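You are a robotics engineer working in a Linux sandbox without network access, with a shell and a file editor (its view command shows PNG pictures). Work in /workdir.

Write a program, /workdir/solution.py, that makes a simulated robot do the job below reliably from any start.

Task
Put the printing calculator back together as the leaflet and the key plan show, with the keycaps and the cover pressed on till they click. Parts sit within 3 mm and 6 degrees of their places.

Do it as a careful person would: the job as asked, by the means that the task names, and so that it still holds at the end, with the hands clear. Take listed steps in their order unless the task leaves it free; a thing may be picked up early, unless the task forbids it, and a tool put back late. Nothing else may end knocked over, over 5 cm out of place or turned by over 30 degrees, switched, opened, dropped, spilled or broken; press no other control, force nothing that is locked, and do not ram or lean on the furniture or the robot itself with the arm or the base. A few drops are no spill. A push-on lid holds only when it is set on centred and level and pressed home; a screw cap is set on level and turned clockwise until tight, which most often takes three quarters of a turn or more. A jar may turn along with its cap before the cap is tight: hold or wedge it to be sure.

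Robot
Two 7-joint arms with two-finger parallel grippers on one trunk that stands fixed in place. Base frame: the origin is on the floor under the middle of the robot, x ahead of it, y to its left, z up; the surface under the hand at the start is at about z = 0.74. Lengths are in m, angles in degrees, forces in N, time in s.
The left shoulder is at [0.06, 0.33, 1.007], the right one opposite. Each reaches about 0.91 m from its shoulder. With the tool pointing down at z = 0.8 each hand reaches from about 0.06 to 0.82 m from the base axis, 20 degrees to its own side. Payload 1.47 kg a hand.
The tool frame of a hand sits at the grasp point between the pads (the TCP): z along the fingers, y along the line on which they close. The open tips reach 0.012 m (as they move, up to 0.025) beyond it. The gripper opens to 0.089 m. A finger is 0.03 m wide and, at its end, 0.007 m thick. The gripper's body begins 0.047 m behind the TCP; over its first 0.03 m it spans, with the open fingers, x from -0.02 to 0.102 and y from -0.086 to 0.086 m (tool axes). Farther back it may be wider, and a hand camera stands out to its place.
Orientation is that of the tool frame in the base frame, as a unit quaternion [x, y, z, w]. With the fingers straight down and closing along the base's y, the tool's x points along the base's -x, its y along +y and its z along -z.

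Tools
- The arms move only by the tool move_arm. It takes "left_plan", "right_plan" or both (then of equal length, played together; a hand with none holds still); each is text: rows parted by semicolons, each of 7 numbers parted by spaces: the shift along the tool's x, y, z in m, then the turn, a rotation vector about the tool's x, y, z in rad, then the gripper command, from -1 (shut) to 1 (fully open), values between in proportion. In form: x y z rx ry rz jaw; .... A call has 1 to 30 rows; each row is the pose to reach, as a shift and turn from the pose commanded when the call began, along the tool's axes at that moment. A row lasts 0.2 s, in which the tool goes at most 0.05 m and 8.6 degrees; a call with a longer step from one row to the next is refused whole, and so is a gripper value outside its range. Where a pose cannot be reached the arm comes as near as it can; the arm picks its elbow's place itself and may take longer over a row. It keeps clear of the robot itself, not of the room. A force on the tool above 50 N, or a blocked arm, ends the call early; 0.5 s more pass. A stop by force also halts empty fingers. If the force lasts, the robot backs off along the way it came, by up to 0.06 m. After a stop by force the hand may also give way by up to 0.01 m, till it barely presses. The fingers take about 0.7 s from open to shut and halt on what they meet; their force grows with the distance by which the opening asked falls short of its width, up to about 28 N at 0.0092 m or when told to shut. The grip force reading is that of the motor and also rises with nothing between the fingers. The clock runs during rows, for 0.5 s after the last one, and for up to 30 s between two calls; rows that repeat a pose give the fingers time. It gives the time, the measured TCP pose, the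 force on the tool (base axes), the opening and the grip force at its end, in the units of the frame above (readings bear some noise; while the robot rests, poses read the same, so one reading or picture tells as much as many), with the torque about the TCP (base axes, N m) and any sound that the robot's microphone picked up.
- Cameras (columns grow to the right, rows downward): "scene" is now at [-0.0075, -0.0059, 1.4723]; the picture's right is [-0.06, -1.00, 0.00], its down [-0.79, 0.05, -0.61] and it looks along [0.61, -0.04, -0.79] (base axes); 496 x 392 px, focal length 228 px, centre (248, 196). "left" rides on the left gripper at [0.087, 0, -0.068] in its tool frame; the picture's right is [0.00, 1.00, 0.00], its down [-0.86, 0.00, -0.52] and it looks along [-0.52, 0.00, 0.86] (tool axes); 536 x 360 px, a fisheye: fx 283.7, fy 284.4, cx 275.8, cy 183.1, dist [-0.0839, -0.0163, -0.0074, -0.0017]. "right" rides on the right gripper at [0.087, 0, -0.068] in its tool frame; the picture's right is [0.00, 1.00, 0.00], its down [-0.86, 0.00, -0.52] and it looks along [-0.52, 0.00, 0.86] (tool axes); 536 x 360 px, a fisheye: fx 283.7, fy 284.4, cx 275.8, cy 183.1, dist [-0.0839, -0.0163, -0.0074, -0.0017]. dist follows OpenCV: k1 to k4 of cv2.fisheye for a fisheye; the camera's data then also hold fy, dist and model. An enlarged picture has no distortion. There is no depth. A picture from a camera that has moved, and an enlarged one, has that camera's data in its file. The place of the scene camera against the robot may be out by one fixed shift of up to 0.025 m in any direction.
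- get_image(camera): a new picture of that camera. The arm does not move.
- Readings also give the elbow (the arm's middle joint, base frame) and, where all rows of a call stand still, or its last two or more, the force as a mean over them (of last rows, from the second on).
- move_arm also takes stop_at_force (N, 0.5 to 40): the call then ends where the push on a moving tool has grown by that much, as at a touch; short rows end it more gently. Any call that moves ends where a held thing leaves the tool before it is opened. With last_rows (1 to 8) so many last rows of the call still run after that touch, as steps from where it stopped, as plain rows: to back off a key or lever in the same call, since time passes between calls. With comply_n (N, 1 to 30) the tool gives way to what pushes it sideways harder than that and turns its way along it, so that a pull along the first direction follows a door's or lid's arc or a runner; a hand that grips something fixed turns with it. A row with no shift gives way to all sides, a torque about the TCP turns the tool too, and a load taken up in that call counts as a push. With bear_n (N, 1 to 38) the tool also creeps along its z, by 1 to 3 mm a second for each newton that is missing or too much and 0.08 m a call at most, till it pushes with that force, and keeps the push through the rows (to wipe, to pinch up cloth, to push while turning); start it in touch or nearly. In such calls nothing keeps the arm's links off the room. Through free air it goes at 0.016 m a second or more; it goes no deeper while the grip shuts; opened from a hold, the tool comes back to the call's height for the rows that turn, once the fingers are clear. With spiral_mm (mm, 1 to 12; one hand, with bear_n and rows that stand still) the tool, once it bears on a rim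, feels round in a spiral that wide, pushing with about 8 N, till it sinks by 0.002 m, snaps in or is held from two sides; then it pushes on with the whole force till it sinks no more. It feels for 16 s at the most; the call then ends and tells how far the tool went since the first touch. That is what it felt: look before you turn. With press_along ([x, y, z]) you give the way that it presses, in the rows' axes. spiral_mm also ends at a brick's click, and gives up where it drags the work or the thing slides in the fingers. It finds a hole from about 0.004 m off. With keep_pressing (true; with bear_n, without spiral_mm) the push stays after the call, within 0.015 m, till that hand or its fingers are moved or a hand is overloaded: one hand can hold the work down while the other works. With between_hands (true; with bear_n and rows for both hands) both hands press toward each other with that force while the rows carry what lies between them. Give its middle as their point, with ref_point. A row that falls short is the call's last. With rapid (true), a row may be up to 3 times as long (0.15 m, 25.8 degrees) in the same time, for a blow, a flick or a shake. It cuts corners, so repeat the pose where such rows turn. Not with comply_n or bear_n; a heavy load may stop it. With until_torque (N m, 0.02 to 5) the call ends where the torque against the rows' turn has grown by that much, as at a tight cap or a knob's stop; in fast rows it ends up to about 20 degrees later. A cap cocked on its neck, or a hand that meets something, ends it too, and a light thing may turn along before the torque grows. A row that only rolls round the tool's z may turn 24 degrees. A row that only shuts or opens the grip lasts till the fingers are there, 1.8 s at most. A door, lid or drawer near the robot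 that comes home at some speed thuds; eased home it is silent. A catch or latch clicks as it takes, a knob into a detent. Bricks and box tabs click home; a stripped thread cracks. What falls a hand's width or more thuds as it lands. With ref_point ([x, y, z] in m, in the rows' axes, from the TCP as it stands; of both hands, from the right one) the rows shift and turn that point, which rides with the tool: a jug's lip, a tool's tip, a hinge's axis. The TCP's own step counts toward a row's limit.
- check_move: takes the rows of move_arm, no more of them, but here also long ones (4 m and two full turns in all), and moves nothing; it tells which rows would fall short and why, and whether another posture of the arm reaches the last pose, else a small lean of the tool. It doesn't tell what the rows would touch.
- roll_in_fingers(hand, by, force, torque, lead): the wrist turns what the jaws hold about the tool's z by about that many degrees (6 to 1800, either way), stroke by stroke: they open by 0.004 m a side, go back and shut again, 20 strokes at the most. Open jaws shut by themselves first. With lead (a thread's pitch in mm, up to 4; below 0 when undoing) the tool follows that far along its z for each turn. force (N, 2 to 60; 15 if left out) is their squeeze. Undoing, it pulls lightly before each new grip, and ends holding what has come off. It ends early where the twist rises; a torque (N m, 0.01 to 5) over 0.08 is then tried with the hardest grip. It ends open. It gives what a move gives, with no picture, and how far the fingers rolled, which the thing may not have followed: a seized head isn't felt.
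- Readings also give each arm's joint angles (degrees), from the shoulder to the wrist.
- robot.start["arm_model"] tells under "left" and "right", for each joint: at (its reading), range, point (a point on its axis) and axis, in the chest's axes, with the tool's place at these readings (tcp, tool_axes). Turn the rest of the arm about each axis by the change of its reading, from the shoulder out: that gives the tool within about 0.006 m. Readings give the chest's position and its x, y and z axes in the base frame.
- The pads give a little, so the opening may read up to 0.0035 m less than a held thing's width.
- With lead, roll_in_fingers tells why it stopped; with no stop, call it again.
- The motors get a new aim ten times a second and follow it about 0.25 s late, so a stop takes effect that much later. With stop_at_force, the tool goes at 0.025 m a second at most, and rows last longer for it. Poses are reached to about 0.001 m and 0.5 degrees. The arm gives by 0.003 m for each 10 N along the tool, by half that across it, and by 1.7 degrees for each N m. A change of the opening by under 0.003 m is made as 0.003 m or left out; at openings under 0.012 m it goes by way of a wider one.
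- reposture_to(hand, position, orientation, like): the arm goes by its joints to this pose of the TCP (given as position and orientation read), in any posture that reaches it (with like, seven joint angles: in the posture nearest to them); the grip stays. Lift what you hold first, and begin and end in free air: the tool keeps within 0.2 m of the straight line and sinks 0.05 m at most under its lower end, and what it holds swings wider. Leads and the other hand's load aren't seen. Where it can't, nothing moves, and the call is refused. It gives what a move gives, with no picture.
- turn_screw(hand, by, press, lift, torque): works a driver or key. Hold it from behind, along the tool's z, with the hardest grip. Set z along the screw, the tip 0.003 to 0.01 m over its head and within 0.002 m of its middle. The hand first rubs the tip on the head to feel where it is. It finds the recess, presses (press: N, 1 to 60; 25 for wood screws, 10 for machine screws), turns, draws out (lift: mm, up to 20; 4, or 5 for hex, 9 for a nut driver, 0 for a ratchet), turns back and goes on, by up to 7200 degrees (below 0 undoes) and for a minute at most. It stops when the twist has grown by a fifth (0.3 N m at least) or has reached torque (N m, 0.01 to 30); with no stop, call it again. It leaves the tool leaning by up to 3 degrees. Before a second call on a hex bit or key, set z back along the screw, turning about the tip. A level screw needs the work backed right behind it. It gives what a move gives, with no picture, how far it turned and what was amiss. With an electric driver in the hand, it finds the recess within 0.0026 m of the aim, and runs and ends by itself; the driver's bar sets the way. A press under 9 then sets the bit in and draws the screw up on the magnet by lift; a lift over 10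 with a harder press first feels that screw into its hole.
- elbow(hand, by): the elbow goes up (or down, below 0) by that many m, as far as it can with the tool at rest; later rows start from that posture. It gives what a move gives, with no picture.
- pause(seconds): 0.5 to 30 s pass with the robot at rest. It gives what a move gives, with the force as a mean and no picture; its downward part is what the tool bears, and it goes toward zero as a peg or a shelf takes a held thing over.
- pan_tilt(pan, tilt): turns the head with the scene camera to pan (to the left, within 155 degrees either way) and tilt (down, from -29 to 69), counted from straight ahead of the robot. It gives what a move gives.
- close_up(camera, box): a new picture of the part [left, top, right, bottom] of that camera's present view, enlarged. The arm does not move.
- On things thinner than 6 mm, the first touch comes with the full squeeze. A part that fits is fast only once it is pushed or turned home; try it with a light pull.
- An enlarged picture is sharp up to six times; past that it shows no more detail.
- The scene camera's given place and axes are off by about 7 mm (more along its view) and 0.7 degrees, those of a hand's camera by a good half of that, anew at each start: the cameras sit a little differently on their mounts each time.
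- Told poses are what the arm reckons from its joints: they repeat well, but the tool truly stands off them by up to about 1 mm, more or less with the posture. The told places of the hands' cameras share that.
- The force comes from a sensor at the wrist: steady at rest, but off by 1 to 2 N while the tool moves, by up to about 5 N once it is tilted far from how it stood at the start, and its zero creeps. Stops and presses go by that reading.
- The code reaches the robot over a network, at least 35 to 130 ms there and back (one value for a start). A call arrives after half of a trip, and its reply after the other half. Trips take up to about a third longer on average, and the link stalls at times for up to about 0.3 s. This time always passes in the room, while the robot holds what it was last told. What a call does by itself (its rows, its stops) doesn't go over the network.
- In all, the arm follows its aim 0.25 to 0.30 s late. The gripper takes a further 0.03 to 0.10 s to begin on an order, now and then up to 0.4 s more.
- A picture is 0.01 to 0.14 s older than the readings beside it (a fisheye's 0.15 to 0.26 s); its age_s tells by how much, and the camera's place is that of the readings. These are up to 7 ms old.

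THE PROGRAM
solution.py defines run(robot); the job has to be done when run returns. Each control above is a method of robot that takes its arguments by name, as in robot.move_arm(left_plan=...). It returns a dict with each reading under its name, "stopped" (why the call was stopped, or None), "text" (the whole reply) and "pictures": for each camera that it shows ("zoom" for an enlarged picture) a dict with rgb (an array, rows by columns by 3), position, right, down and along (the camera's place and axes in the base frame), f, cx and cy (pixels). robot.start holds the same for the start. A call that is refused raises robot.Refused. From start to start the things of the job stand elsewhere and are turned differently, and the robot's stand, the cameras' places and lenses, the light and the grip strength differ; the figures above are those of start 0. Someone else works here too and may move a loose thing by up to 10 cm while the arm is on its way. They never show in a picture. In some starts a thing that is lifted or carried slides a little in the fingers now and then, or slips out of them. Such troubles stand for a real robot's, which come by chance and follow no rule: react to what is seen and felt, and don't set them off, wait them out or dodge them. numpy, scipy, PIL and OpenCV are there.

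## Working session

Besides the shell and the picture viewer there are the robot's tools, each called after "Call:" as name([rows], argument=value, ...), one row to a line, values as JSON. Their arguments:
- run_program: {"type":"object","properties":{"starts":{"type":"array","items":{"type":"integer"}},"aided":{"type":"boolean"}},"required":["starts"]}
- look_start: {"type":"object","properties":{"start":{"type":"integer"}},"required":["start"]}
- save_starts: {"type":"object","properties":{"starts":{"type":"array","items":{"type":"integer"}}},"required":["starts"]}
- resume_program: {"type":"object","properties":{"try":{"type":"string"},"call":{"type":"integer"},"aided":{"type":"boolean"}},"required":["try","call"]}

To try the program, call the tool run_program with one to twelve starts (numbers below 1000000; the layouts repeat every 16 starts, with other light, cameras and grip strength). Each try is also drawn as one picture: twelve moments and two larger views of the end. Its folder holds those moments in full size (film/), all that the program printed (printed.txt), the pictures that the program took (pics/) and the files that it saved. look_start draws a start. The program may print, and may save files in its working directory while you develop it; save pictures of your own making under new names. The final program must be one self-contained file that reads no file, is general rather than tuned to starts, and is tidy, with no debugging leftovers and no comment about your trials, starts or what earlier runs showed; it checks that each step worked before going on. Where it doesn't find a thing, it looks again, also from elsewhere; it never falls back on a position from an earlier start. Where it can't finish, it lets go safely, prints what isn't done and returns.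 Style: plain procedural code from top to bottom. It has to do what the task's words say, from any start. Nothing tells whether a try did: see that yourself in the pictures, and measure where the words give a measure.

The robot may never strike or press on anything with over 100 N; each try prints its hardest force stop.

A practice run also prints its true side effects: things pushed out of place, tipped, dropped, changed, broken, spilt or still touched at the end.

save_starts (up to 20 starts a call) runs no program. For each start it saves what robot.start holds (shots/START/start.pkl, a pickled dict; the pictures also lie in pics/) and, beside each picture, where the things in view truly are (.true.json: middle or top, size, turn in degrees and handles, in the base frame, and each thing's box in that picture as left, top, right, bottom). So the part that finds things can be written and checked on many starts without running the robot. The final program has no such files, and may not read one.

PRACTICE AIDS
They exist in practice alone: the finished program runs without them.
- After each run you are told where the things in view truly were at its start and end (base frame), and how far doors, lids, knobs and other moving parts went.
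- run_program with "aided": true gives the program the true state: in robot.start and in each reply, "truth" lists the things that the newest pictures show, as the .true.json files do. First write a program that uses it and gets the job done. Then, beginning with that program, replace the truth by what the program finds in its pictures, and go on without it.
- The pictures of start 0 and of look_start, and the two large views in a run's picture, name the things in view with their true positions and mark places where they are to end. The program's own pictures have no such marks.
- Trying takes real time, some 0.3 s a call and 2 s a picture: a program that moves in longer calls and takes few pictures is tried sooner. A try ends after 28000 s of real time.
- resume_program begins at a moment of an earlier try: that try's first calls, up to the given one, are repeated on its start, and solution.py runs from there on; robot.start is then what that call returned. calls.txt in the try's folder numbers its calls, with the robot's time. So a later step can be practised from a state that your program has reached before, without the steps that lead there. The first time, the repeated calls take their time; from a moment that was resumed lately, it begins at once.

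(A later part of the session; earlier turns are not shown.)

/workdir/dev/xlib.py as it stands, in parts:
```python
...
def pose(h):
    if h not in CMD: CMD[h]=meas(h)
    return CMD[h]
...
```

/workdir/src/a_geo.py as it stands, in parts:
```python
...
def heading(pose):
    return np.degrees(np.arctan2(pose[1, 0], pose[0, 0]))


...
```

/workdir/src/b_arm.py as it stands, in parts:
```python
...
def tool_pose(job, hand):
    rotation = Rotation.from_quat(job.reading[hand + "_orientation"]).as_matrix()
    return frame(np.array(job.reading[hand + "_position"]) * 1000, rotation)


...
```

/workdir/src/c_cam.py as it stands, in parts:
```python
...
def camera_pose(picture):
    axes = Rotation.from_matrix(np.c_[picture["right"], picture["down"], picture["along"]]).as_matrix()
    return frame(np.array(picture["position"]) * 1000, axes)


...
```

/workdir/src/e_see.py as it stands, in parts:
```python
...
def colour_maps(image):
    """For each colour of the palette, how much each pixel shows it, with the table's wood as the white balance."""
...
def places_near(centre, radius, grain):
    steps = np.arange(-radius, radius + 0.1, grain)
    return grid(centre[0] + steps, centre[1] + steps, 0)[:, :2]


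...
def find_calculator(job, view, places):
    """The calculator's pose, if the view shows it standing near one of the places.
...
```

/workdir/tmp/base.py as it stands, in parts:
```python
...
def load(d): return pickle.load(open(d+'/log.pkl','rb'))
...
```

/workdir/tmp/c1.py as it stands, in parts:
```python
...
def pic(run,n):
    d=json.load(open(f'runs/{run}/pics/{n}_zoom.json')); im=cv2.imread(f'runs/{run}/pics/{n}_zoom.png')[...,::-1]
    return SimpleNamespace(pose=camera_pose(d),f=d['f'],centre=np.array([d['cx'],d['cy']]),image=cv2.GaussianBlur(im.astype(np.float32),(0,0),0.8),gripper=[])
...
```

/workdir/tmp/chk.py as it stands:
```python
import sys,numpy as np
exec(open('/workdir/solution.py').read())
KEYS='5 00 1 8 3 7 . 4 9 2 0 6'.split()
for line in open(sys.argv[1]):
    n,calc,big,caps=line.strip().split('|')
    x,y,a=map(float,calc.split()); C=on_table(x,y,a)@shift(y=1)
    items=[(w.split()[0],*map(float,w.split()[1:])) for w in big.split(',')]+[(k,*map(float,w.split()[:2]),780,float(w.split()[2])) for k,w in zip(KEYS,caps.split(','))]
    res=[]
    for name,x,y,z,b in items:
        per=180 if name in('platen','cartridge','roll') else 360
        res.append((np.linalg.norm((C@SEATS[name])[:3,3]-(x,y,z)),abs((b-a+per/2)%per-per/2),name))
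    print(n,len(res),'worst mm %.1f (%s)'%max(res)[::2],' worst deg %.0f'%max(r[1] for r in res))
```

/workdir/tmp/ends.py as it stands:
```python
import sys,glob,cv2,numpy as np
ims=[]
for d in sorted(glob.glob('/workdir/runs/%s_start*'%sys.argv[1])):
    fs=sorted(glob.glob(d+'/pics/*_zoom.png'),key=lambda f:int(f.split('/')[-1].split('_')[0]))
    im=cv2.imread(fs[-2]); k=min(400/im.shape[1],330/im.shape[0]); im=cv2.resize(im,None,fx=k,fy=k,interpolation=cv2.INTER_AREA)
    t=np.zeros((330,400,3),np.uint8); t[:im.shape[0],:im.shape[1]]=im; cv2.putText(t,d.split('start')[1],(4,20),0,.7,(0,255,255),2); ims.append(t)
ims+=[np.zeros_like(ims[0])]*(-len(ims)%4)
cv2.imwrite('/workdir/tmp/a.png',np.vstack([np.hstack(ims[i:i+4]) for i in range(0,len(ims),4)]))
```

View /workdir/tmp/a.png

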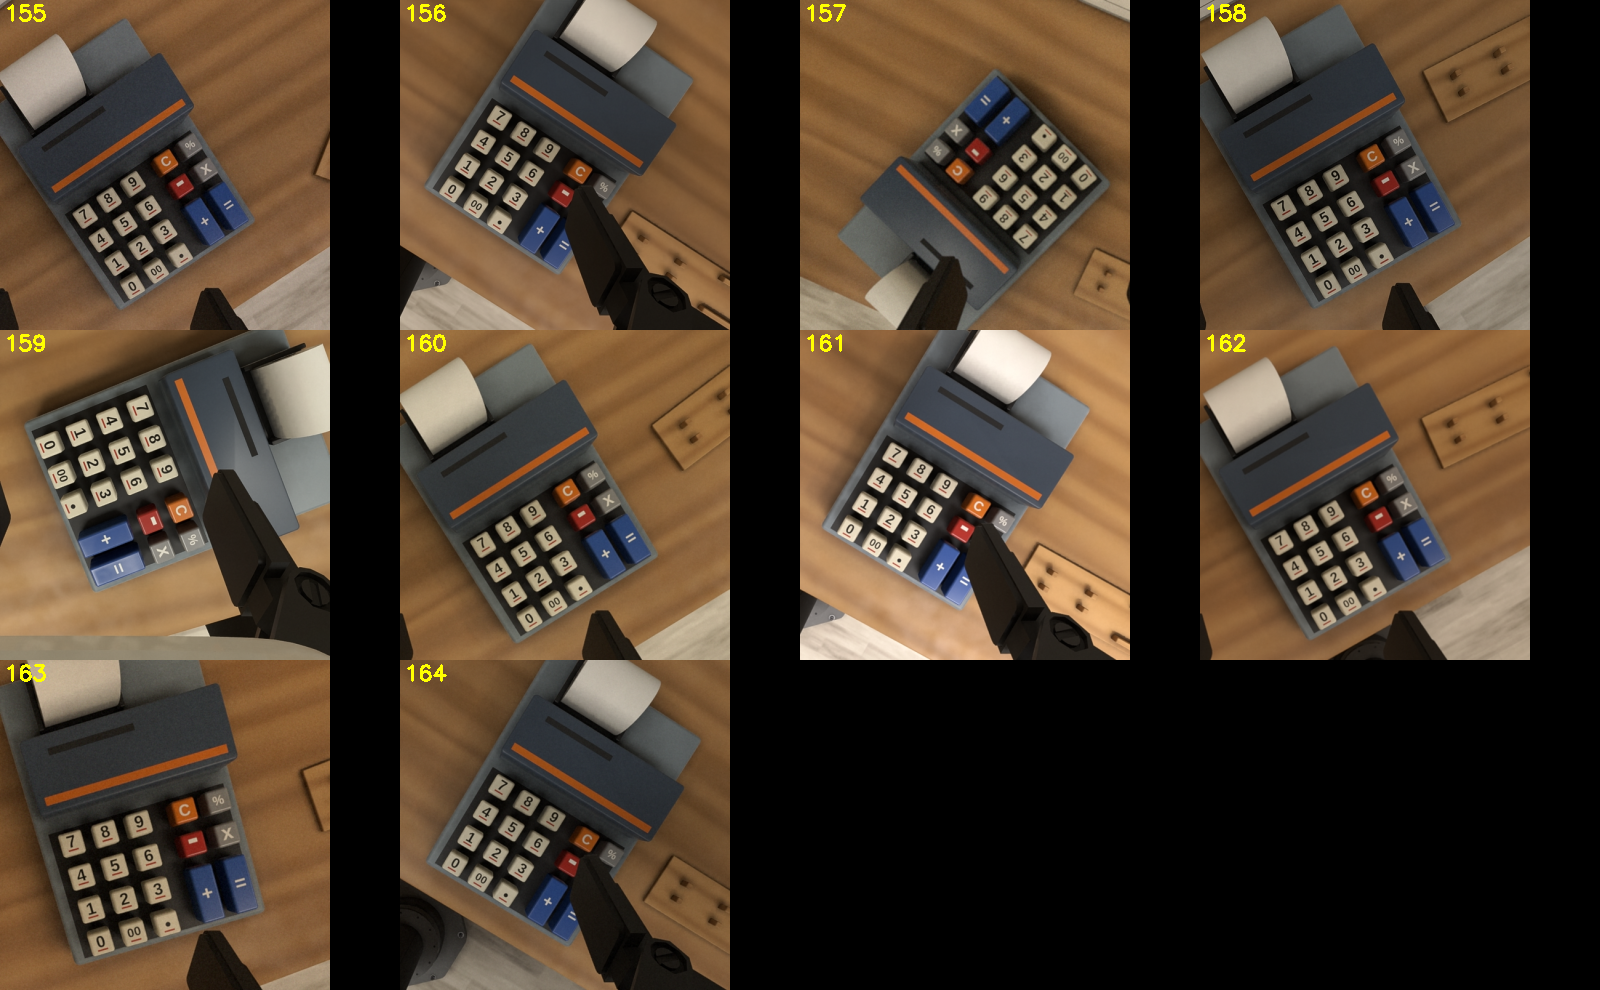

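```bash
cd /workdir; for r in runs/038_*; do echo $r "surveys at:" $(grep pan_tilt $r/calls.txt | awk '{print $1":"$2}'); done; for n in 159 162 163 164; do echo $n $(ls runs/038_start$n/pics | grep scene.png); done; ls runs/038_start164/film
```

```text
runs/038_start155 surveys at: 7:11.3 66:124.7 75:126.5 203:299.9
runs/038_start156 surveys at: 7:11.5 66:110.1 75:112.0
runs/038_start157 surveys at: 7:12.0 66:127.6 75:130.0
runs/038_start158 surveys at: 7:11.2 65:109.5 74:111.8
runs/038_start159 surveys at: 7:11.0 40:70.3 101:157.5 110:159.5
runs/038_start160 surveys at: 7:12.2 65:117.0 74:119.9
runs/038_start161 surveys at: 7:12.2 66:114.9 75:117.6
runs/038_start162 surveys at: 7:12.3 66:124.6 75:126.9 208:312.1 239:356.8 506:747.2
runs/038_start163 surveys at: 7:12.1 67:100.5 76:103.2 155:207.8
runs/038_start164 surveys at: 7:11.9 43:74.8 106:167.0 115:169.0 273:396.6
159 000_scene.png 010_scene.png 050_scene.png 123_scene.png 132_scene.png
162 000_scene.png 010_scene.png 083_scene.png 092_scene.png 240_scene.png 273_scene.png 553_scene.png
163 000_scene.png 010_scene.png 085_scene.png 094_scene.png 184_scene.png
164 000_scene.png 010_scene.png 054_scene.png 129_scene.png 138_scene.png 311_scene.png
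00_0s.png
01_41s.png
02_88s.png
03_144s.png
04_190s.png
05_295s.png
06_397s.png
07_575s.png
08_672s.png
09_828s.png
10_969s.png
11_1182s.png
```

```bash
cd /workdir; cat > tmp/ev.py <<'E'
import glob,cv2,numpy as np
ev=[(155,4),(162,4),(162,5),(162,6),(163,4),(164,5)]
rows=[]
for n,k in ev:
    d=f'runs/038_start{n}/pics/'
    fs=sorted(glob.glob(d+'*.png'),key=lambda f:int(f.split('/')[-1].split('_')[0]))
    sc=[i for i,f in enumerate(fs) if f.endswith('scene.png')]
    i=sc[k]; row=[]
    for f in fs[i-3:i]+[fs[i]]+fs[i+7:i+9]:
        im=cv2.imread(f)
        if f.endswith('scene.png'): im=im[90:250,130:400]
        s=min(300/im.shape[1],230/im.shape[0]); im=cv2.resize(im,None,fx=s,fy=s,interpolation=cv2.INTER_AREA)
        t=np.zeros((230,300,3),np.uint8); t[:im.shape[0],:im.shape[1]]=im; cv2.putText(t,'%d %s'%(n,f.split('/')[-1][:-4]),(4,16),0,.55,(0,255,255),1); row.append(t)
    rows.append(np.hstack(row))
cv2.imwrite('tmp/a.png',np.vstack(rows))
E
python tmp/ev.py; python - <<'E'
import cv2,numpy as np
ims=[]
for n,fs in ((159,('010','050')),(164,('010','054','311'))):
    for f in fs:
        im=cv2.resize(cv2.imread(f'/workdir/runs/038_start{n}/pics/{f}_scene.png')[90:250,130:400],None,fx=1.4,fy=1.4); cv2.putText(im,f'{n} {f}',(4,16),0,.55,(0,255,255),1); ims.append(im)
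cv2.imwrite('/workdir/tmp/b.png',np.hstack(ims))
E
```

```text
(no output)
```

View /workdir/tmp/a.png

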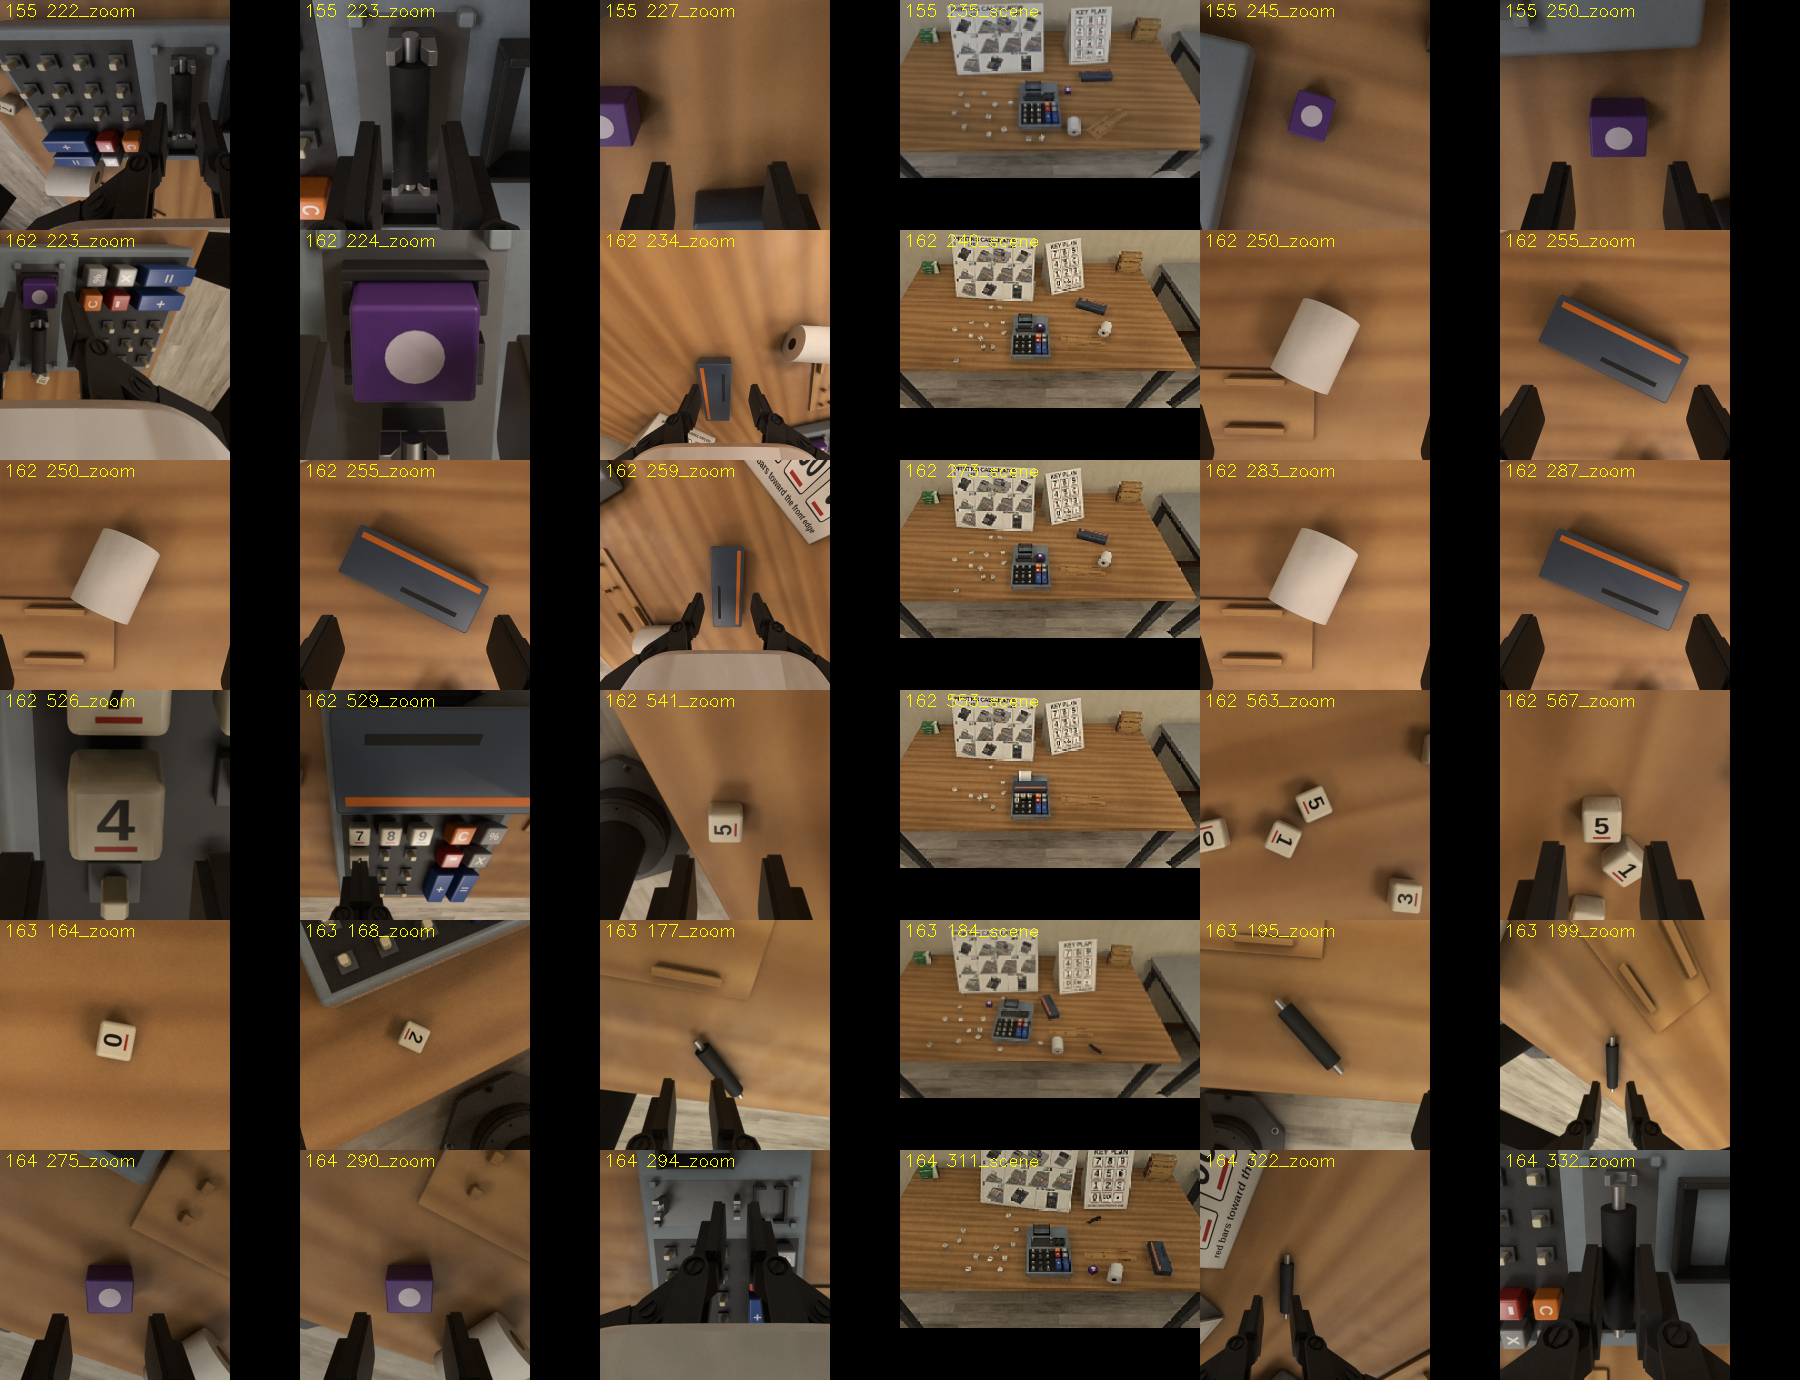

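View /workdir/tmp/b.png

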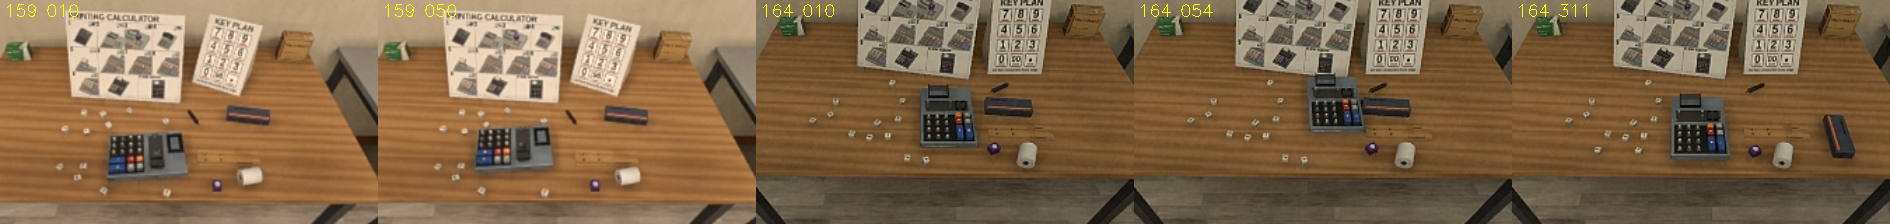

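```bash
cd /workdir; cat > tmp/c8.py <<'E'
exec(open('/workdir/tmp/c1.py').read().split("if __name__")[0])
def P(*a): pass
st=pickle.load(open('shots/0/start.pkl','rb'))
job0=SimpleNamespace(reading=st); seat=inv(tool_pose(job0,'left'))@camera_pose(st['pictures']['left'])
for run,c,hi in (('038_start159',(555,80),50),('038_start164',(730,-80),54)):
    print(run)
    for f in sorted(glob.glob(f'runs/{run}/pics/*_zoom.png')):
        n=os.path.basename(f)[:3]
        if not 17<int(n)<hi: continue
        v=pic(run,n); v.colours=colour_maps(v.image)
        job=SimpleNamespace(fitted=[],calculator=np.eye(4),loose={},map=None,rest=None,calibrated=False)
        p=find_calculator(job,v,places_near(c,90,5))
        print(' ',n,'camera',v.pose[:3,3].round(),'calc',p is not None and (p[:3,3].round().tolist(),round(heading(p),1)))
E
timeout 400 python tmp/c8.py; sed -n 15,42p runs/038_start159/calls.txt | tr '\n' ';'; echo; sed -n 200,275p runs/038_start162/calls.txt | awk '{print $1,$2,$4}' | tr '\n' ';'; echo; sed -n 490,507p runs/038_start162/calls.txt | awk '{print $1,$2,$4}' | tr '\n' ';'
```

```text
038_start159
  021 camera [411.  42. 941.] calc ([540.0, 60.0, 739.0], np.float64(-175.1))
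  026 camera [ 565.  -48. 1076.] calc ([543.0, 60.0, 740.0], np.float64(-175.2))
  030 camera [481. 107. 974.] calc ([543.0, 64.0, 741.0], np.float64(-175.4))
  035 camera [ 617.  215. 1064.] calc ([543.0, 65.0, 740.0], np.float64(-175.2))
  039 camera [419. 239. 857.] calc ([569.0, 102.0, 740.0], np.float64(-175.1))
  044 camera [ 458.  271. 1038.] calc ([569.0, 102.0, 740.0], np.float64(-175.2))
038_start164
  023 camera [ 540. -110.  940.] calc ([700.0, -78.0, 729.0], np.float64(-89.5))
  028 camera [356. -27. 894.] calc ([703.0, -82.0, 734.0], np.float64(-89.9))
  033 camera [ 516. -106. 1071.] calc ([708.0, -76.0, 734.0], np.float64(-89.4))
  037 camera [742. -72. 962.] calc False
  042 camera [ 616.  145. 1011.] calc ([702.0, -74.0, 729.0], np.float64(-89.2))
  045 camera [572.  86. 858.] calc ([756.0, -108.0, 729.0], np.float64(-89.3))
15 16.4 s reposture_to;16 18.9 s reposture_to;17 21.1 s move_arm;18 21.1 s close_up;19 22.8 s move_arm;20 25.4 s reposture_to;21 26.6 s move_arm;22 26.7 s close_up;23 29.6 s reposture_to;24 31.2 s move_arm;25 31.3 s close_up;26 33.2 s move_arm;27 35.6 s reposture_to;28 36.8 s move_arm;29 36.9 s close_up;30 54.6 s reposture_to;31 56.4 s move_arm;32 56.5 s close_up;33 59.1 s move_arm;34 61.4 s reposture_to;35 62.6 s move_arm;36 62.7 s close_up;37 65.5 s reposture_to;38 67.2 s reposture_to;39 69.2 s move_arm;40 70.3 s pan_tilt;41 70.3 s get_image;42 70.4 s close_up;
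200 297.5 reposture_to;201 300.1 reposture_to;202 302.7 move_arm;203 302.8 close_up;204 305.9 move_arm;205 308.2 reposture_to;206 309.8 reposture_to;207 311.0 move_arm;208 312.1 pan_tilt;209 312.1 get_image;210 312.2 close_up;211 312.3 close_up;212 312.4 close_up;213 312.5 close_up;214 312.6 close_up;215 312.7 close_up;216 319.6 reposture_to;217 321.9 reposture_to;218 324.3 move_arm;219 324.4 close_up;220 325.8 move_arm;221 327.6 reposture_to;222 329.2 move_arm;223 329.2 close_up;224 331.1 move_arm;225 333.3 reposture_to;226 335.3 move_arm;227 335.4 close_up;228 337.0 move_arm;229 339.6 move_arm;230 341.5 move_arm;231 342.6 move_arm;232 344.7 move_arm;233 345.9 move_arm;234 347.6 move_arm;235 348.8 move_arm;236 351.3 reposture_to;237 353.7 reposture_to;238 355.7 move_arm;239 356.8 pan_tilt;240 356.9 get_image;241 356.9 close_up;242 357.1 close_up;243 357.1 close_up;244 357.2 close_up;245 357.3 close_up;246 357.4 close_up;247 364.0 reposture_to;248 366.4 reposture_to;249 369.2 move_arm;250 369.3 close_up;251 370.6 move_arm;252 372.4 reposture_to;253 374.2 move_arm;254 374.3 close_up;255 376.5 move_arm;256 378.8 reposture_to;257 381.2 move_arm;258 381.3 close_up;259 382.9 move_arm;260 385.5 move_arm;261 387.4 move_arm;262 388.5 move_arm;263 391.3 move_arm;264 392.9 move_arm;265 395.7 reposture_to;266 397.9 move_arm;267 399.4 move_arm;268 401.6 move_arm;269 402.8 move_arm;270 404.4 move_arm;271 404.5 close_up;272 406.8 move_arm;273 408.2 reposture_to;274 410.4 move_arm;275 410.5 close_up;
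490 720.1 move_arm;491 721.5 move_arm;492 723.0 move_arm;493 725.5 reposture_to;494 728.7 move_arm;495 728.7 close_up;496 730.1 move_arm;497 732.3 move_arm;498 733.7 move_arm;499 734.8 move_arm;500 737.6 move_arm;501 739.2 move_arm;502 741.6 reposture_to;503 743.2 reposture_to;504 744.9 reposture_to;505 746.1 move_arm;506 747.2 pan_tilt;507 747.3 get_image;
```

Call:
run_program(starts=[165,166,167,168,169,170])

```text
start 165: the program ran to its end; ended at 1006 s after 757 calls; force stops 0; side effects: none; picture: runs/039_start165/film.png
truly, at the start (base frame, m): printing calculator middle [0.585, -0.103, 0.765], turned -92.0 degrees; platen roller middle [0.398, -0.011, 0.748], turned 83.0 degrees; ink cartridge middle [0.504, -0.501, 0.751], turned -139.0 degrees; tally roll middle [0.591, -0.25, 0.764], turned -27.0 degrees; number keycap middle [0.537, 0.032, 0.747], turned 138.0 degrees; number keycap middle [0.53, 0.111, 0.747], turned 172.0 degrees; number keycap middle [0.486, 0.048, 0.747], turned 28.0 degrees; number keycap middle [0.398, 0.339, 0.747], turned -19.0 degrees; number keycap middle [0.659, 0.114, 0.747], turned -121.0 degrees; number keycap middle [0.416, 0.146, 0.747], turned -137.0 degrees; number keycap middle [0.533, 0.244, 0.747], turned 177.0 degrees; number keycap middle [0.456, 0.24, 0.747], turned -42.0 degrees; number keycap middle [0.412, -0.096, 0.747], turned -127.0 degrees; number keycap middle [0.672, 0.281, 0.747], turned 141.0 degrees; number keycap middle [0.672, 0.185, 0.747], turned -132.0 degrees; number keycap middle [0.374, 0.082, 0.747], turned 160.0 degrees
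truly, at the end (base frame, m): printing calculator middle [0.585, -0.103, 0.765], turned -92.0 degrees; platen roller middle [0.617, -0.079, 0.784], turned 87.0 degrees; ink cartridge middle [0.614, -0.149, 0.781], turned -93.0 degrees; tally roll middle [0.679, -0.083, 0.794], turned -92.0 degrees; number keycap middle [0.538, -0.07, 0.78], turned -92.0 degrees; number keycap middle [0.484, -0.068, 0.78], turned -93.0 degrees; number keycap middle [0.512, -0.042, 0.78], turned -92.0 degrees; number keycap middle [0.565, -0.071, 0.78], turned -92.0 degrees; number keycap middle [0.51, -0.096, 0.78], turned -92.0 degrees; number keycap middle [0.566, -0.044, 0.78], turned -93.0 degrees; number keycap middle [0.483, -0.095, 0.78], turned -93.0 degrees; number keycap middle [0.539, -0.043, 0.78], turned -92.0 degrees; number keycap middle [0.564, -0.098, 0.78], turned -92.0 degrees; number keycap middle [0.511, -0.069, 0.78], turned -93.0 degrees; number keycap middle [0.485, -0.041, 0.78], turned -92.0 degrees; number keycap middle [0.537, -0.097, 0.78], turned -92.0 degrees
All parts are in their seats.

start 166: the program ran to its end; ended at 2134 s after 1338 calls; force stops 0; side effects: none; picture: runs/039_start166/film.png
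truly, at the start (base frame, m): printing calculator middle [0.807, -0.027, 0.765], turned 179.0 degrees; platen roller middle [0.75, -0.319, 0.748], turned -136.0 degrees; ink cartridge middle [0.803, -0.21, 0.751], turned -71.0 degrees; tally roll middle [0.544, -0.225, 0.764], turned 20.0 degrees; number keycap middle [0.648, 0.143, 0.747], turned 106.0 degrees; number keycap middle [0.636, -0.121, 0.747], turned 89.0 degrees; number keycap middle [0.611, 0.233, 0.747], turned -1.0 degrees; number keycap middle [0.589, 0.056, 0.747], turned -100.0 degrees; number keycap middle [0.773, 0.276, 0.747], turned -112.0 degrees; number keycap middle [0.523, 0.299, 0.747], turned 82.0 degrees; number keycap middle [0.56, 0.211, 0.747], turned 145.0 degrees; number keycap middle [0.582, 0.01, 0.747], turned -80.0 degrees; number keycap middle [0.665, -0.173, 0.747], turned -99.0 degrees; number keycap middle [0.677, -0.007, 0.747], turned 147.0 degrees; number keycap middle [0.662, 0.083, 0.747], turned -148.0 degrees; number keycap middle [0.661, 0.19, 0.747], turned 159.0 degrees
truly, at the end (base frame, m): printing calculator middle [0.657, -0.037, 0.765], turned 175.0 degrees; platen roller middle [0.678, -0.07, 0.784], turned 174.0 degrees; tally roll middle [0.673, -0.132, 0.794], turned 175.0 degrees; number keycap middle [0.692, 0.008, 0.78], turned 175.0 degrees; number keycap middle [0.697, 0.061, 0.78], turned 175.0 degrees; number keycap middle [0.721, 0.032, 0.78], turned 175.0 degrees; number keycap middle [0.69, -0.019, 0.78], turned 175.0 degrees; number keycap middle [0.668, 0.037, 0.78], turned 175.0 degrees; number keycap middle [0.717, -0.022, 0.78], turned 175.0 degrees; number keycap middle [0.67, 0.064, 0.78], turned 175.0 degrees; number keycap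 middle [0.719, 0.005, 0.78], turned 175.0 degrees; number keycap middle [0.663, -0.017, 0.78], turned 175.0 degrees; number keycap middle [0.695, 0.034, 0.78], turned 175.0 degrees; number keycap middle [0.724, 0.059, 0.78], turned 175.0 degrees; number keycap middle [0.665, 0.01, 0.78], turned 175.0 degrees; printer cover middle [0.654, -0.068, 0.785], turned 175.0 degrees
All parts are in their seats.

start 167: the program ran to its end; ended at 1042 s after 756 calls; force stops 0; side effects: none; picture: runs/039_start167/film.png
truly, at the start (base frame, m): printing calculator middle [0.515, -0.059, 0.765], turned -94.0 degrees; platen roller middle [0.696, -0.147, 0.748], turned -122.0 degrees; ink cartridge middle [0.592, -0.205, 0.751], turned 81.0 degrees; tally roll middle [0.712, -0.306, 0.764], turned 167.0 degrees; number keycap middle [0.463, 0.064, 0.747], turned 62.0 degrees; number keycap middle [0.507, 0.066, 0.747], turned -137.0 degrees; number keycap middle [0.625, 0.212, 0.747], turned 132.0 degrees; number keycap middle [0.566, 0.234, 0.747], turned -42.0 degrees; number keycap middle [0.705, -0.024, 0.747], turned -104.0 degrees; number keycap middle [0.529, 0.183, 0.747], turned 172.0 degrees; number keycap middle [0.575, 0.179, 0.747], turned 155.0 degrees; number keycap middle [0.557, 0.071, 0.747], turned 71.0 degrees; number keycap middle [0.356, -0.064, 0.747], turned 130.0 degrees; number keycap middle [0.458, 0.287, 0.747], turned -84.0 degrees; number keycap middle [0.619, 0.321, 0.747], turned -28.0 degrees; number keycap middle [0.419, 0.113, 0.747], turned -147.0 degrees
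truly, at the end (base frame, m): printing calculator middle [0.515, -0.059, 0.765], turned -94.0 degrees; platen roller middle [0.548, -0.036, 0.784], turned -94.0 degrees; ink cartridge middle [0.543, -0.105, 0.781], turned 86.0 degrees; tally roll middle [0.61, -0.041, 0.794], turned 86.0 degrees; number keycap middle [0.47, -0.025, 0.78], turned -94.0 degrees; number keycap middle [0.416, -0.021, 0.78], turned -95.0 degrees; number keycap middle [0.445, 0.004, 0.78], turned -94.0 degrees; number keycap middle [0.497, -0.027, 0.78], turned -94.0 degrees; number keycap middle [0.441, -0.05, 0.78], turned -94.0 degrees; number keycap middle [0.499, 0.0, 0.78], turned -94.0 degrees; number keycap middle [0.414, -0.048, 0.78], turned -94.0 degrees; number keycap middle [0.472, 0.002, 0.78], turned -93.0 degrees; number keycap middle [0.495, -0.054, 0.78], turned -94.0 degrees; number keycap middle [0.443, -0.023, 0.78], turned -94.0 degrees; number keycap middle [0.418, 0.006, 0.78], turned -94.0 degrees; number keycap middle [0.468, -0.052, 0.78], turned -94.0 degrees
All parts are in their seats.

start 168: the program ran to its end; ended at 983 s after 729 calls; force stops 0; side effects: none; picture: runs/039_start168/film.png
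truly, at the start (base frame, m): printing calculator middle [0.556, -0.075, 0.765], turned -92.0 degrees; platen roller middle [0.503, -0.423, 0.75], turned 105.0 degrees; ink cartridge middle [0.403, -0.341, 0.751], turned -148.0 degrees; tally roll middle [0.445, -0.234, 0.766], turned 163.0 degrees; number keycap middle [0.41, 0.298, 0.747], turned 148.0 degrees; number keycap middle [0.529, 0.081, 0.747], turned -136.0 degrees; number keycap middle [0.653, 0.071, 0.747], turned -164.0 degrees; number keycap middle [0.522, 0.281, 0.747], turned -146.0 degrees; number keycap middle [0.479, 0.22, 0.747], turned 127.0 degrees; number keycap middle [0.618, 0.25, 0.747], turned 68.0 degrees; number keycap middle [0.564, 0.161, 0.747], turned 44.0 degrees; number keycap middle [0.589, 0.389, 0.747], turned 41.0 degrees; number keycap middle [0.611, 0.138, 0.747], turned -82.0 degrees; number keycap middle [0.378, -0.042, 0.747], turned -148.0 degrees; number keycap middle [0.58, 0.282, 0.747], turned 82.0 degrees; number keycap middle [0.385, 0.025, 0.747], turned -43.0 degrees
truly, at the end (base frame, m): printing calculator middle [0.556, -0.075, 0.765], turned -92.0 degrees; platen roller middle [0.588, -0.051, 0.784], turned -92.0 degrees; ink cartridge middle [0.585, -0.121, 0.781], turned -92.0 degrees; tally roll middle [0.65, -0.054, 0.794], turned 88.0 degrees; number keycap middle [0.509, -0.042, 0.78], turned -92.0 degrees; number keycap middle [0.455, -0.04, 0.78], turned -92.0 degrees; number keycap middle [0.483, -0.014, 0.78], turned -92.0 degrees; number keycap middle [0.536, -0.043, 0.78], turned -92.0 degrees; number keycap middle [0.481, -0.068, 0.78], turned -92.0 degrees; number keycap middle [0.537, -0.016, 0.78], turned -92.0 degrees; number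 keycap middle [0.454, -0.067, 0.78], turned -93.0 degrees; number keycap middle [0.51, -0.015, 0.78], turned -92.0 degrees; number keycap middle [0.535, -0.07, 0.78], turned -92.0 degrees; number keycap middle [0.482, -0.041, 0.78], turned -91.0 degrees; number keycap middle [0.456, -0.013, 0.78], turned -95.0 degrees; number keycap middle [0.508, -0.069, 0.78], turned -93.0 degrees
All parts are in their seats.

start 169: the program ran to its end; ended at 1303 s after 907 calls; force stops 0; side effects: none; picture: runs/039_start169/film.png
truly, at the start (base frame, m): printing calculator middle [0.484, -0.017, 0.765], turned -82.0 degrees; platen roller middle [0.324, -0.079, 0.748], turned -92.0 degrees; ink cartridge middle [0.527, -0.305, 0.751], turned 119.0 degrees; tally roll middle [0.674, -0.121, 0.764], turned -102.0 degrees; number keycap middle [0.503, 0.215, 0.747], turned -123.0 degrees; number keycap middle [0.324, 0.071, 0.747], turned 38.0 degrees; number keycap middle [0.654, 0.158, 0.747], turned -108.0 degrees; number keycap middle [0.335, 0.117, 0.747], turned -56.0 degrees; number keycap middle [0.394, 0.171, 0.747], turned 104.0 degrees; number keycap middle [0.454, 0.232, 0.747], turned -93.0 degrees; number keycap middle [0.517, 0.396, 0.747], turned 147.0 degrees; number keycap middle [0.427, 0.326, 0.747], turned 98.0 degrees; number keycap middle [0.507, 0.175, 0.747], turned 155.0 degrees; number keycap middle [0.392, 0.13, 0.747], turned -52.0 degrees; number keycap middle [0.567, 0.226, 0.747], turned -162.0 degrees; number keycap middle [0.651, 0.291, 0.747], turned 160.0 degrees
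truly, at the end (base frame, m): printing calculator middle [0.484, -0.017, 0.765], turned -82.0 degrees; platen roller middle [0.512, 0.013, 0.784], turned -82.0 degrees; ink cartridge middle [0.521, -0.056, 0.781], turned -82.0 degrees; tally roll middle [0.573, 0.021, 0.794], turned -83.0 degrees; number keycap middle [0.432, 0.007, 0.78], turned -82.0 degrees; number keycap middle [0.379, 0.0, 0.78], turned -82.0 degrees; number keycap middle [0.402, 0.03, 0.78], turned -82.0 degrees; number keycap middle [0.459, 0.011, 0.78], turned -80.0 degrees; number keycap middle [0.409, -0.023, 0.78], turned -82.0 degrees; number keycap middle [0.456, 0.038, 0.78], turned -82.0 degrees; number keycap middle [0.383, -0.027, 0.78], turned -83.0 degrees; number keycap middle [0.429, 0.034, 0.78], turned -82.0 degrees; number keycap middle [0.463, -0.016, 0.78], turned -82.0 degrees; number keycap middle [0.406, 0.004, 0.78], turned -82.0 degrees; number keycap middle [0.375, 0.027, 0.78], turned -83.0 degrees; number keycap middle [0.436, -0.02, 0.78], turned -82.0 degrees
All parts are in their seats.

start 170: the program ran to its end; ended at 1031 s after 778 calls; force stops 0; side effects: none; picture: runs/039_start170/film.png
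truly, at the start (base frame, m): printing calculator middle [0.53, -0.151, 0.765], turned 89.0 degrees; platen roller middle [0.343, -0.376, 0.748], turned -32.0 degrees; ink cartridge middle [0.522, -0.513, 0.751], turned 124.0 degrees; tally roll middle [0.447, -0.455, 0.767], turned -103.0 degrees; number keycap middle [0.507, 0.164, 0.747], turned -165.0 degrees; number keycap middle [0.495, 0.102, 0.747], turned -91.0 degrees; number keycap middle [0.651, 0.001, 0.747], turned -94.0 degrees; number keycap middle [0.532, 0.009, 0.747], turned 157.0 degrees; number keycap middle [0.423, -0.023, 0.747], turned -164.0 degrees; number keycap middle [0.547, 0.071, 0.747], turned -25.0 degrees; number keycap middle [0.68, 0.097, 0.747], turned 26.0 degrees; number keycap middle [0.346, -0.155, 0.747], turned -125.0 degrees; number keycap middle [0.414, 0.021, 0.747], turned 162.0 degrees; number keycap middle [0.46, 0.273, 0.747], turned -129.0 degrees; number keycap middle [0.442, 0.202, 0.747], turned -173.0 degrees; number keycap middle [0.652, 0.168, 0.747], turned 170.0 degrees
truly, at the end (base frame, m): printing calculator middle [0.53, -0.151, 0.765], turned 89.0 degrees; platen roller middle [0.499, -0.174, 0.784], turned 90.0 degrees; ink cartridge middle [0.499, -0.106, 0.781], turned -91.0 degrees; tally roll middle [0.436, -0.174, 0.794], turned -91.0 degrees; number keycap middle [0.578, -0.183, 0.78], turned 90.0 degrees; number keycap middle [0.632, -0.183, 0.78], turned 89.0 degrees; number keycap middle [0.604, -0.21, 0.78], turned 89.0 degrees; number keycap middle [0.551, -0.182, 0.78], turned 89.0 degrees; number keycap middle [0.605, -0.156, 0.78], turned 90.0 degrees; number keycap middle [0.55, -0.209, 0.78], turned 89.0 degrees; number keycap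 middle [0.632, -0.156, 0.78], turned 89.0 degrees; number keycap middle [0.577, -0.21, 0.78], turned 89.0 degrees; number keycap middle [0.551, -0.155, 0.78], turned 90.0 degrees; number keycap middle [0.605, -0.183, 0.78], turned 89.0 degrees; number keycap middle [0.631, -0.21, 0.78], turned 90.0 degrees; number keycap middle [0.578, -0.156, 0.78], turned 90.0 degrees
All parts are in their seats.
```

```bash
cd /workdir
cat > tmp/t039.txt <<'E'
165|585 -103 -92|platen 617 -79 784 87,cartridge 614 -149 781 -93,roll 679 -83 794 -92|538 -70 -92,484 -68 -93,512 -42 -92,565 -71 -92,510 -96 -92,566 -44 -93,483 -95 -93,539 -43 -92,564 -98 -92,511 -69 -93,485 -41 -92,537 -97 -92
166|657 -37 175|platen 678 -70 784 174,cover 654 -68 785 175,roll 673 -132 794 175|692 8 175,697 61 175,721 32 175,690 -19 175,668 37 175,717 -22 175,670 64 175,719 5 175,663 -17 175,695 34 175,724 59 175,665 10 175
167|515 -59 -94|platen 548 -36 784 -94,cartridge 543 -105 781 86,roll 610 -41 794 86|470 -25 -94,416 -21 -95,445 4 -94,497 -27 -94,441 -50 -94,499 0 -94,414 -48 -94,472 2 -93,495 -54 -94,443 -23 -94,418 6 -94,468 -52 -94
168|556 -75 -92|platen 588 -51 784 -92,cartridge 585 -121 781 -92,roll 650 -54 794 88|509 -42 -92,455 -40 -92,483 -14 -92,536 -43 -92,481 -68 -92,537 -16 -92,454 -67 -93,510 -15 -92,535 -70 -92,482 -41 -91,456 -13 -95,508 -69 -93
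169|484 -17 -82|platen 512 13 784 -82,cartridge 521 -56 781 -82,roll 573 21 794 -83|432 7 -82,379 0 -82,402 30 -82,459 11 -80,409 -23 -82,456 38 -82,383 -27 -83,429 34 -82,463 -16 -82,406 4 -82,375 27 -83,436 -20 -82
170|530 -151 89|platen 499 -174 784 90,cartridge 499 -106 781 -91,roll 436 -174 794 -91|578 -183 90,632 -183 89,604 -210 89,551 -182 89,605 -156 90,550 -209 89,632 -156 89,577 -210 89,551 -155 90,605 -183 89,631 -210 90,578 -156 90
E
python tmp/chk.py tmp/t039.txt; for r in runs/039_*; do echo $r $(cat $r/printed.txt) "surveys at:" $(grep pan_tilt $r/calls.txt | awk '{print $1":"$2}'); done; python tmp/ends.py 039; cp tmp/a.png tmp/b.png
cat > tmp/ev2.py <<'E'
import glob,cv2,sys,numpy as np
rows=[]
for a in sys.argv[1:]:
    n,ks=a.split(':'); d=glob.glob(f'runs/03[89]_start{n}')[0]+'/pics/'
    fs=sorted(glob.glob(d+'*.png'),key=lambda f:int(f.split('/')[-1].split('_')[0]))
    sc=[i for i,f in enumerate(fs) if f.endswith('scene.png')]
    for i in sc[int(ks):]:
        row=[]
        for f in fs[i-3:i]+[fs[i]]+fs[i+7:i+11]:
            im=cv2.imread(f)
            if f.endswith('scene.png'): im=im[90:250,150:370]
            s=min(230/im.shape[1],175/im.shape[0]); im=cv2.resize(im,None,fx=s,fy=s,interpolation=cv2.INTER_AREA)
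            t=np.zeros((175,230,3),np.uint8); t[:im.shape[0],:im.shape[1]]=im; cv2.putText(t,'%s %s'%(n,f.split('/')[-1][:-4]),(4,14),0,.5,(0,255,255),1); row.append(t)
        rows.append(np.hstack(row))
cv2.imwrite('tmp/a.png',np.vstack(rows))
E
python tmp/ev2.py 166:4
```

```text
165 15 worst mm 1.2 (platen)  worst deg 1
166 15 worst mm 1.5 (2)  worst deg 1
167 15 worst mm 1.3 (7)  worst deg 1
168 15 worst mm 1.2 (platen)  worst deg 3
169 15 worst mm 2.1 (platen)  worst deg 2
170 15 worst mm 0.9 (roll)  worst deg 1
runs/039_start165 All parts are in their seats. surveys at: 7:11.5 66:94.6 75:96.7 647:865.7
runs/039_start166 All parts are in their seats. surveys at: 7:11.2 70:95.2 79:97.0 260:366.0 291:414.0 312:444.1 421:607.6 459:697.8 496:786.0 514:814.1 547:897.8 602:1018.0 673:1169.4 936:1621.3
runs/039_start167 All parts are in their seats. surveys at: 7:11.8 65:106.7 74:109.2 208:290.8
runs/039_start168 All parts are in their seats. surveys at: 7:11.3 66:104.5 75:106.7
runs/039_start169 All parts are in their seats. surveys at: 7:12.8 64:107.8 73:110.5 249:368.7 367:533.1 408:602.8 636:925.7 765:1111.3 802:1174.3
runs/039_start170 All parts are in their seats. surveys at: 7:11.5 66:89.9 75:91.7 578:784.0
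```

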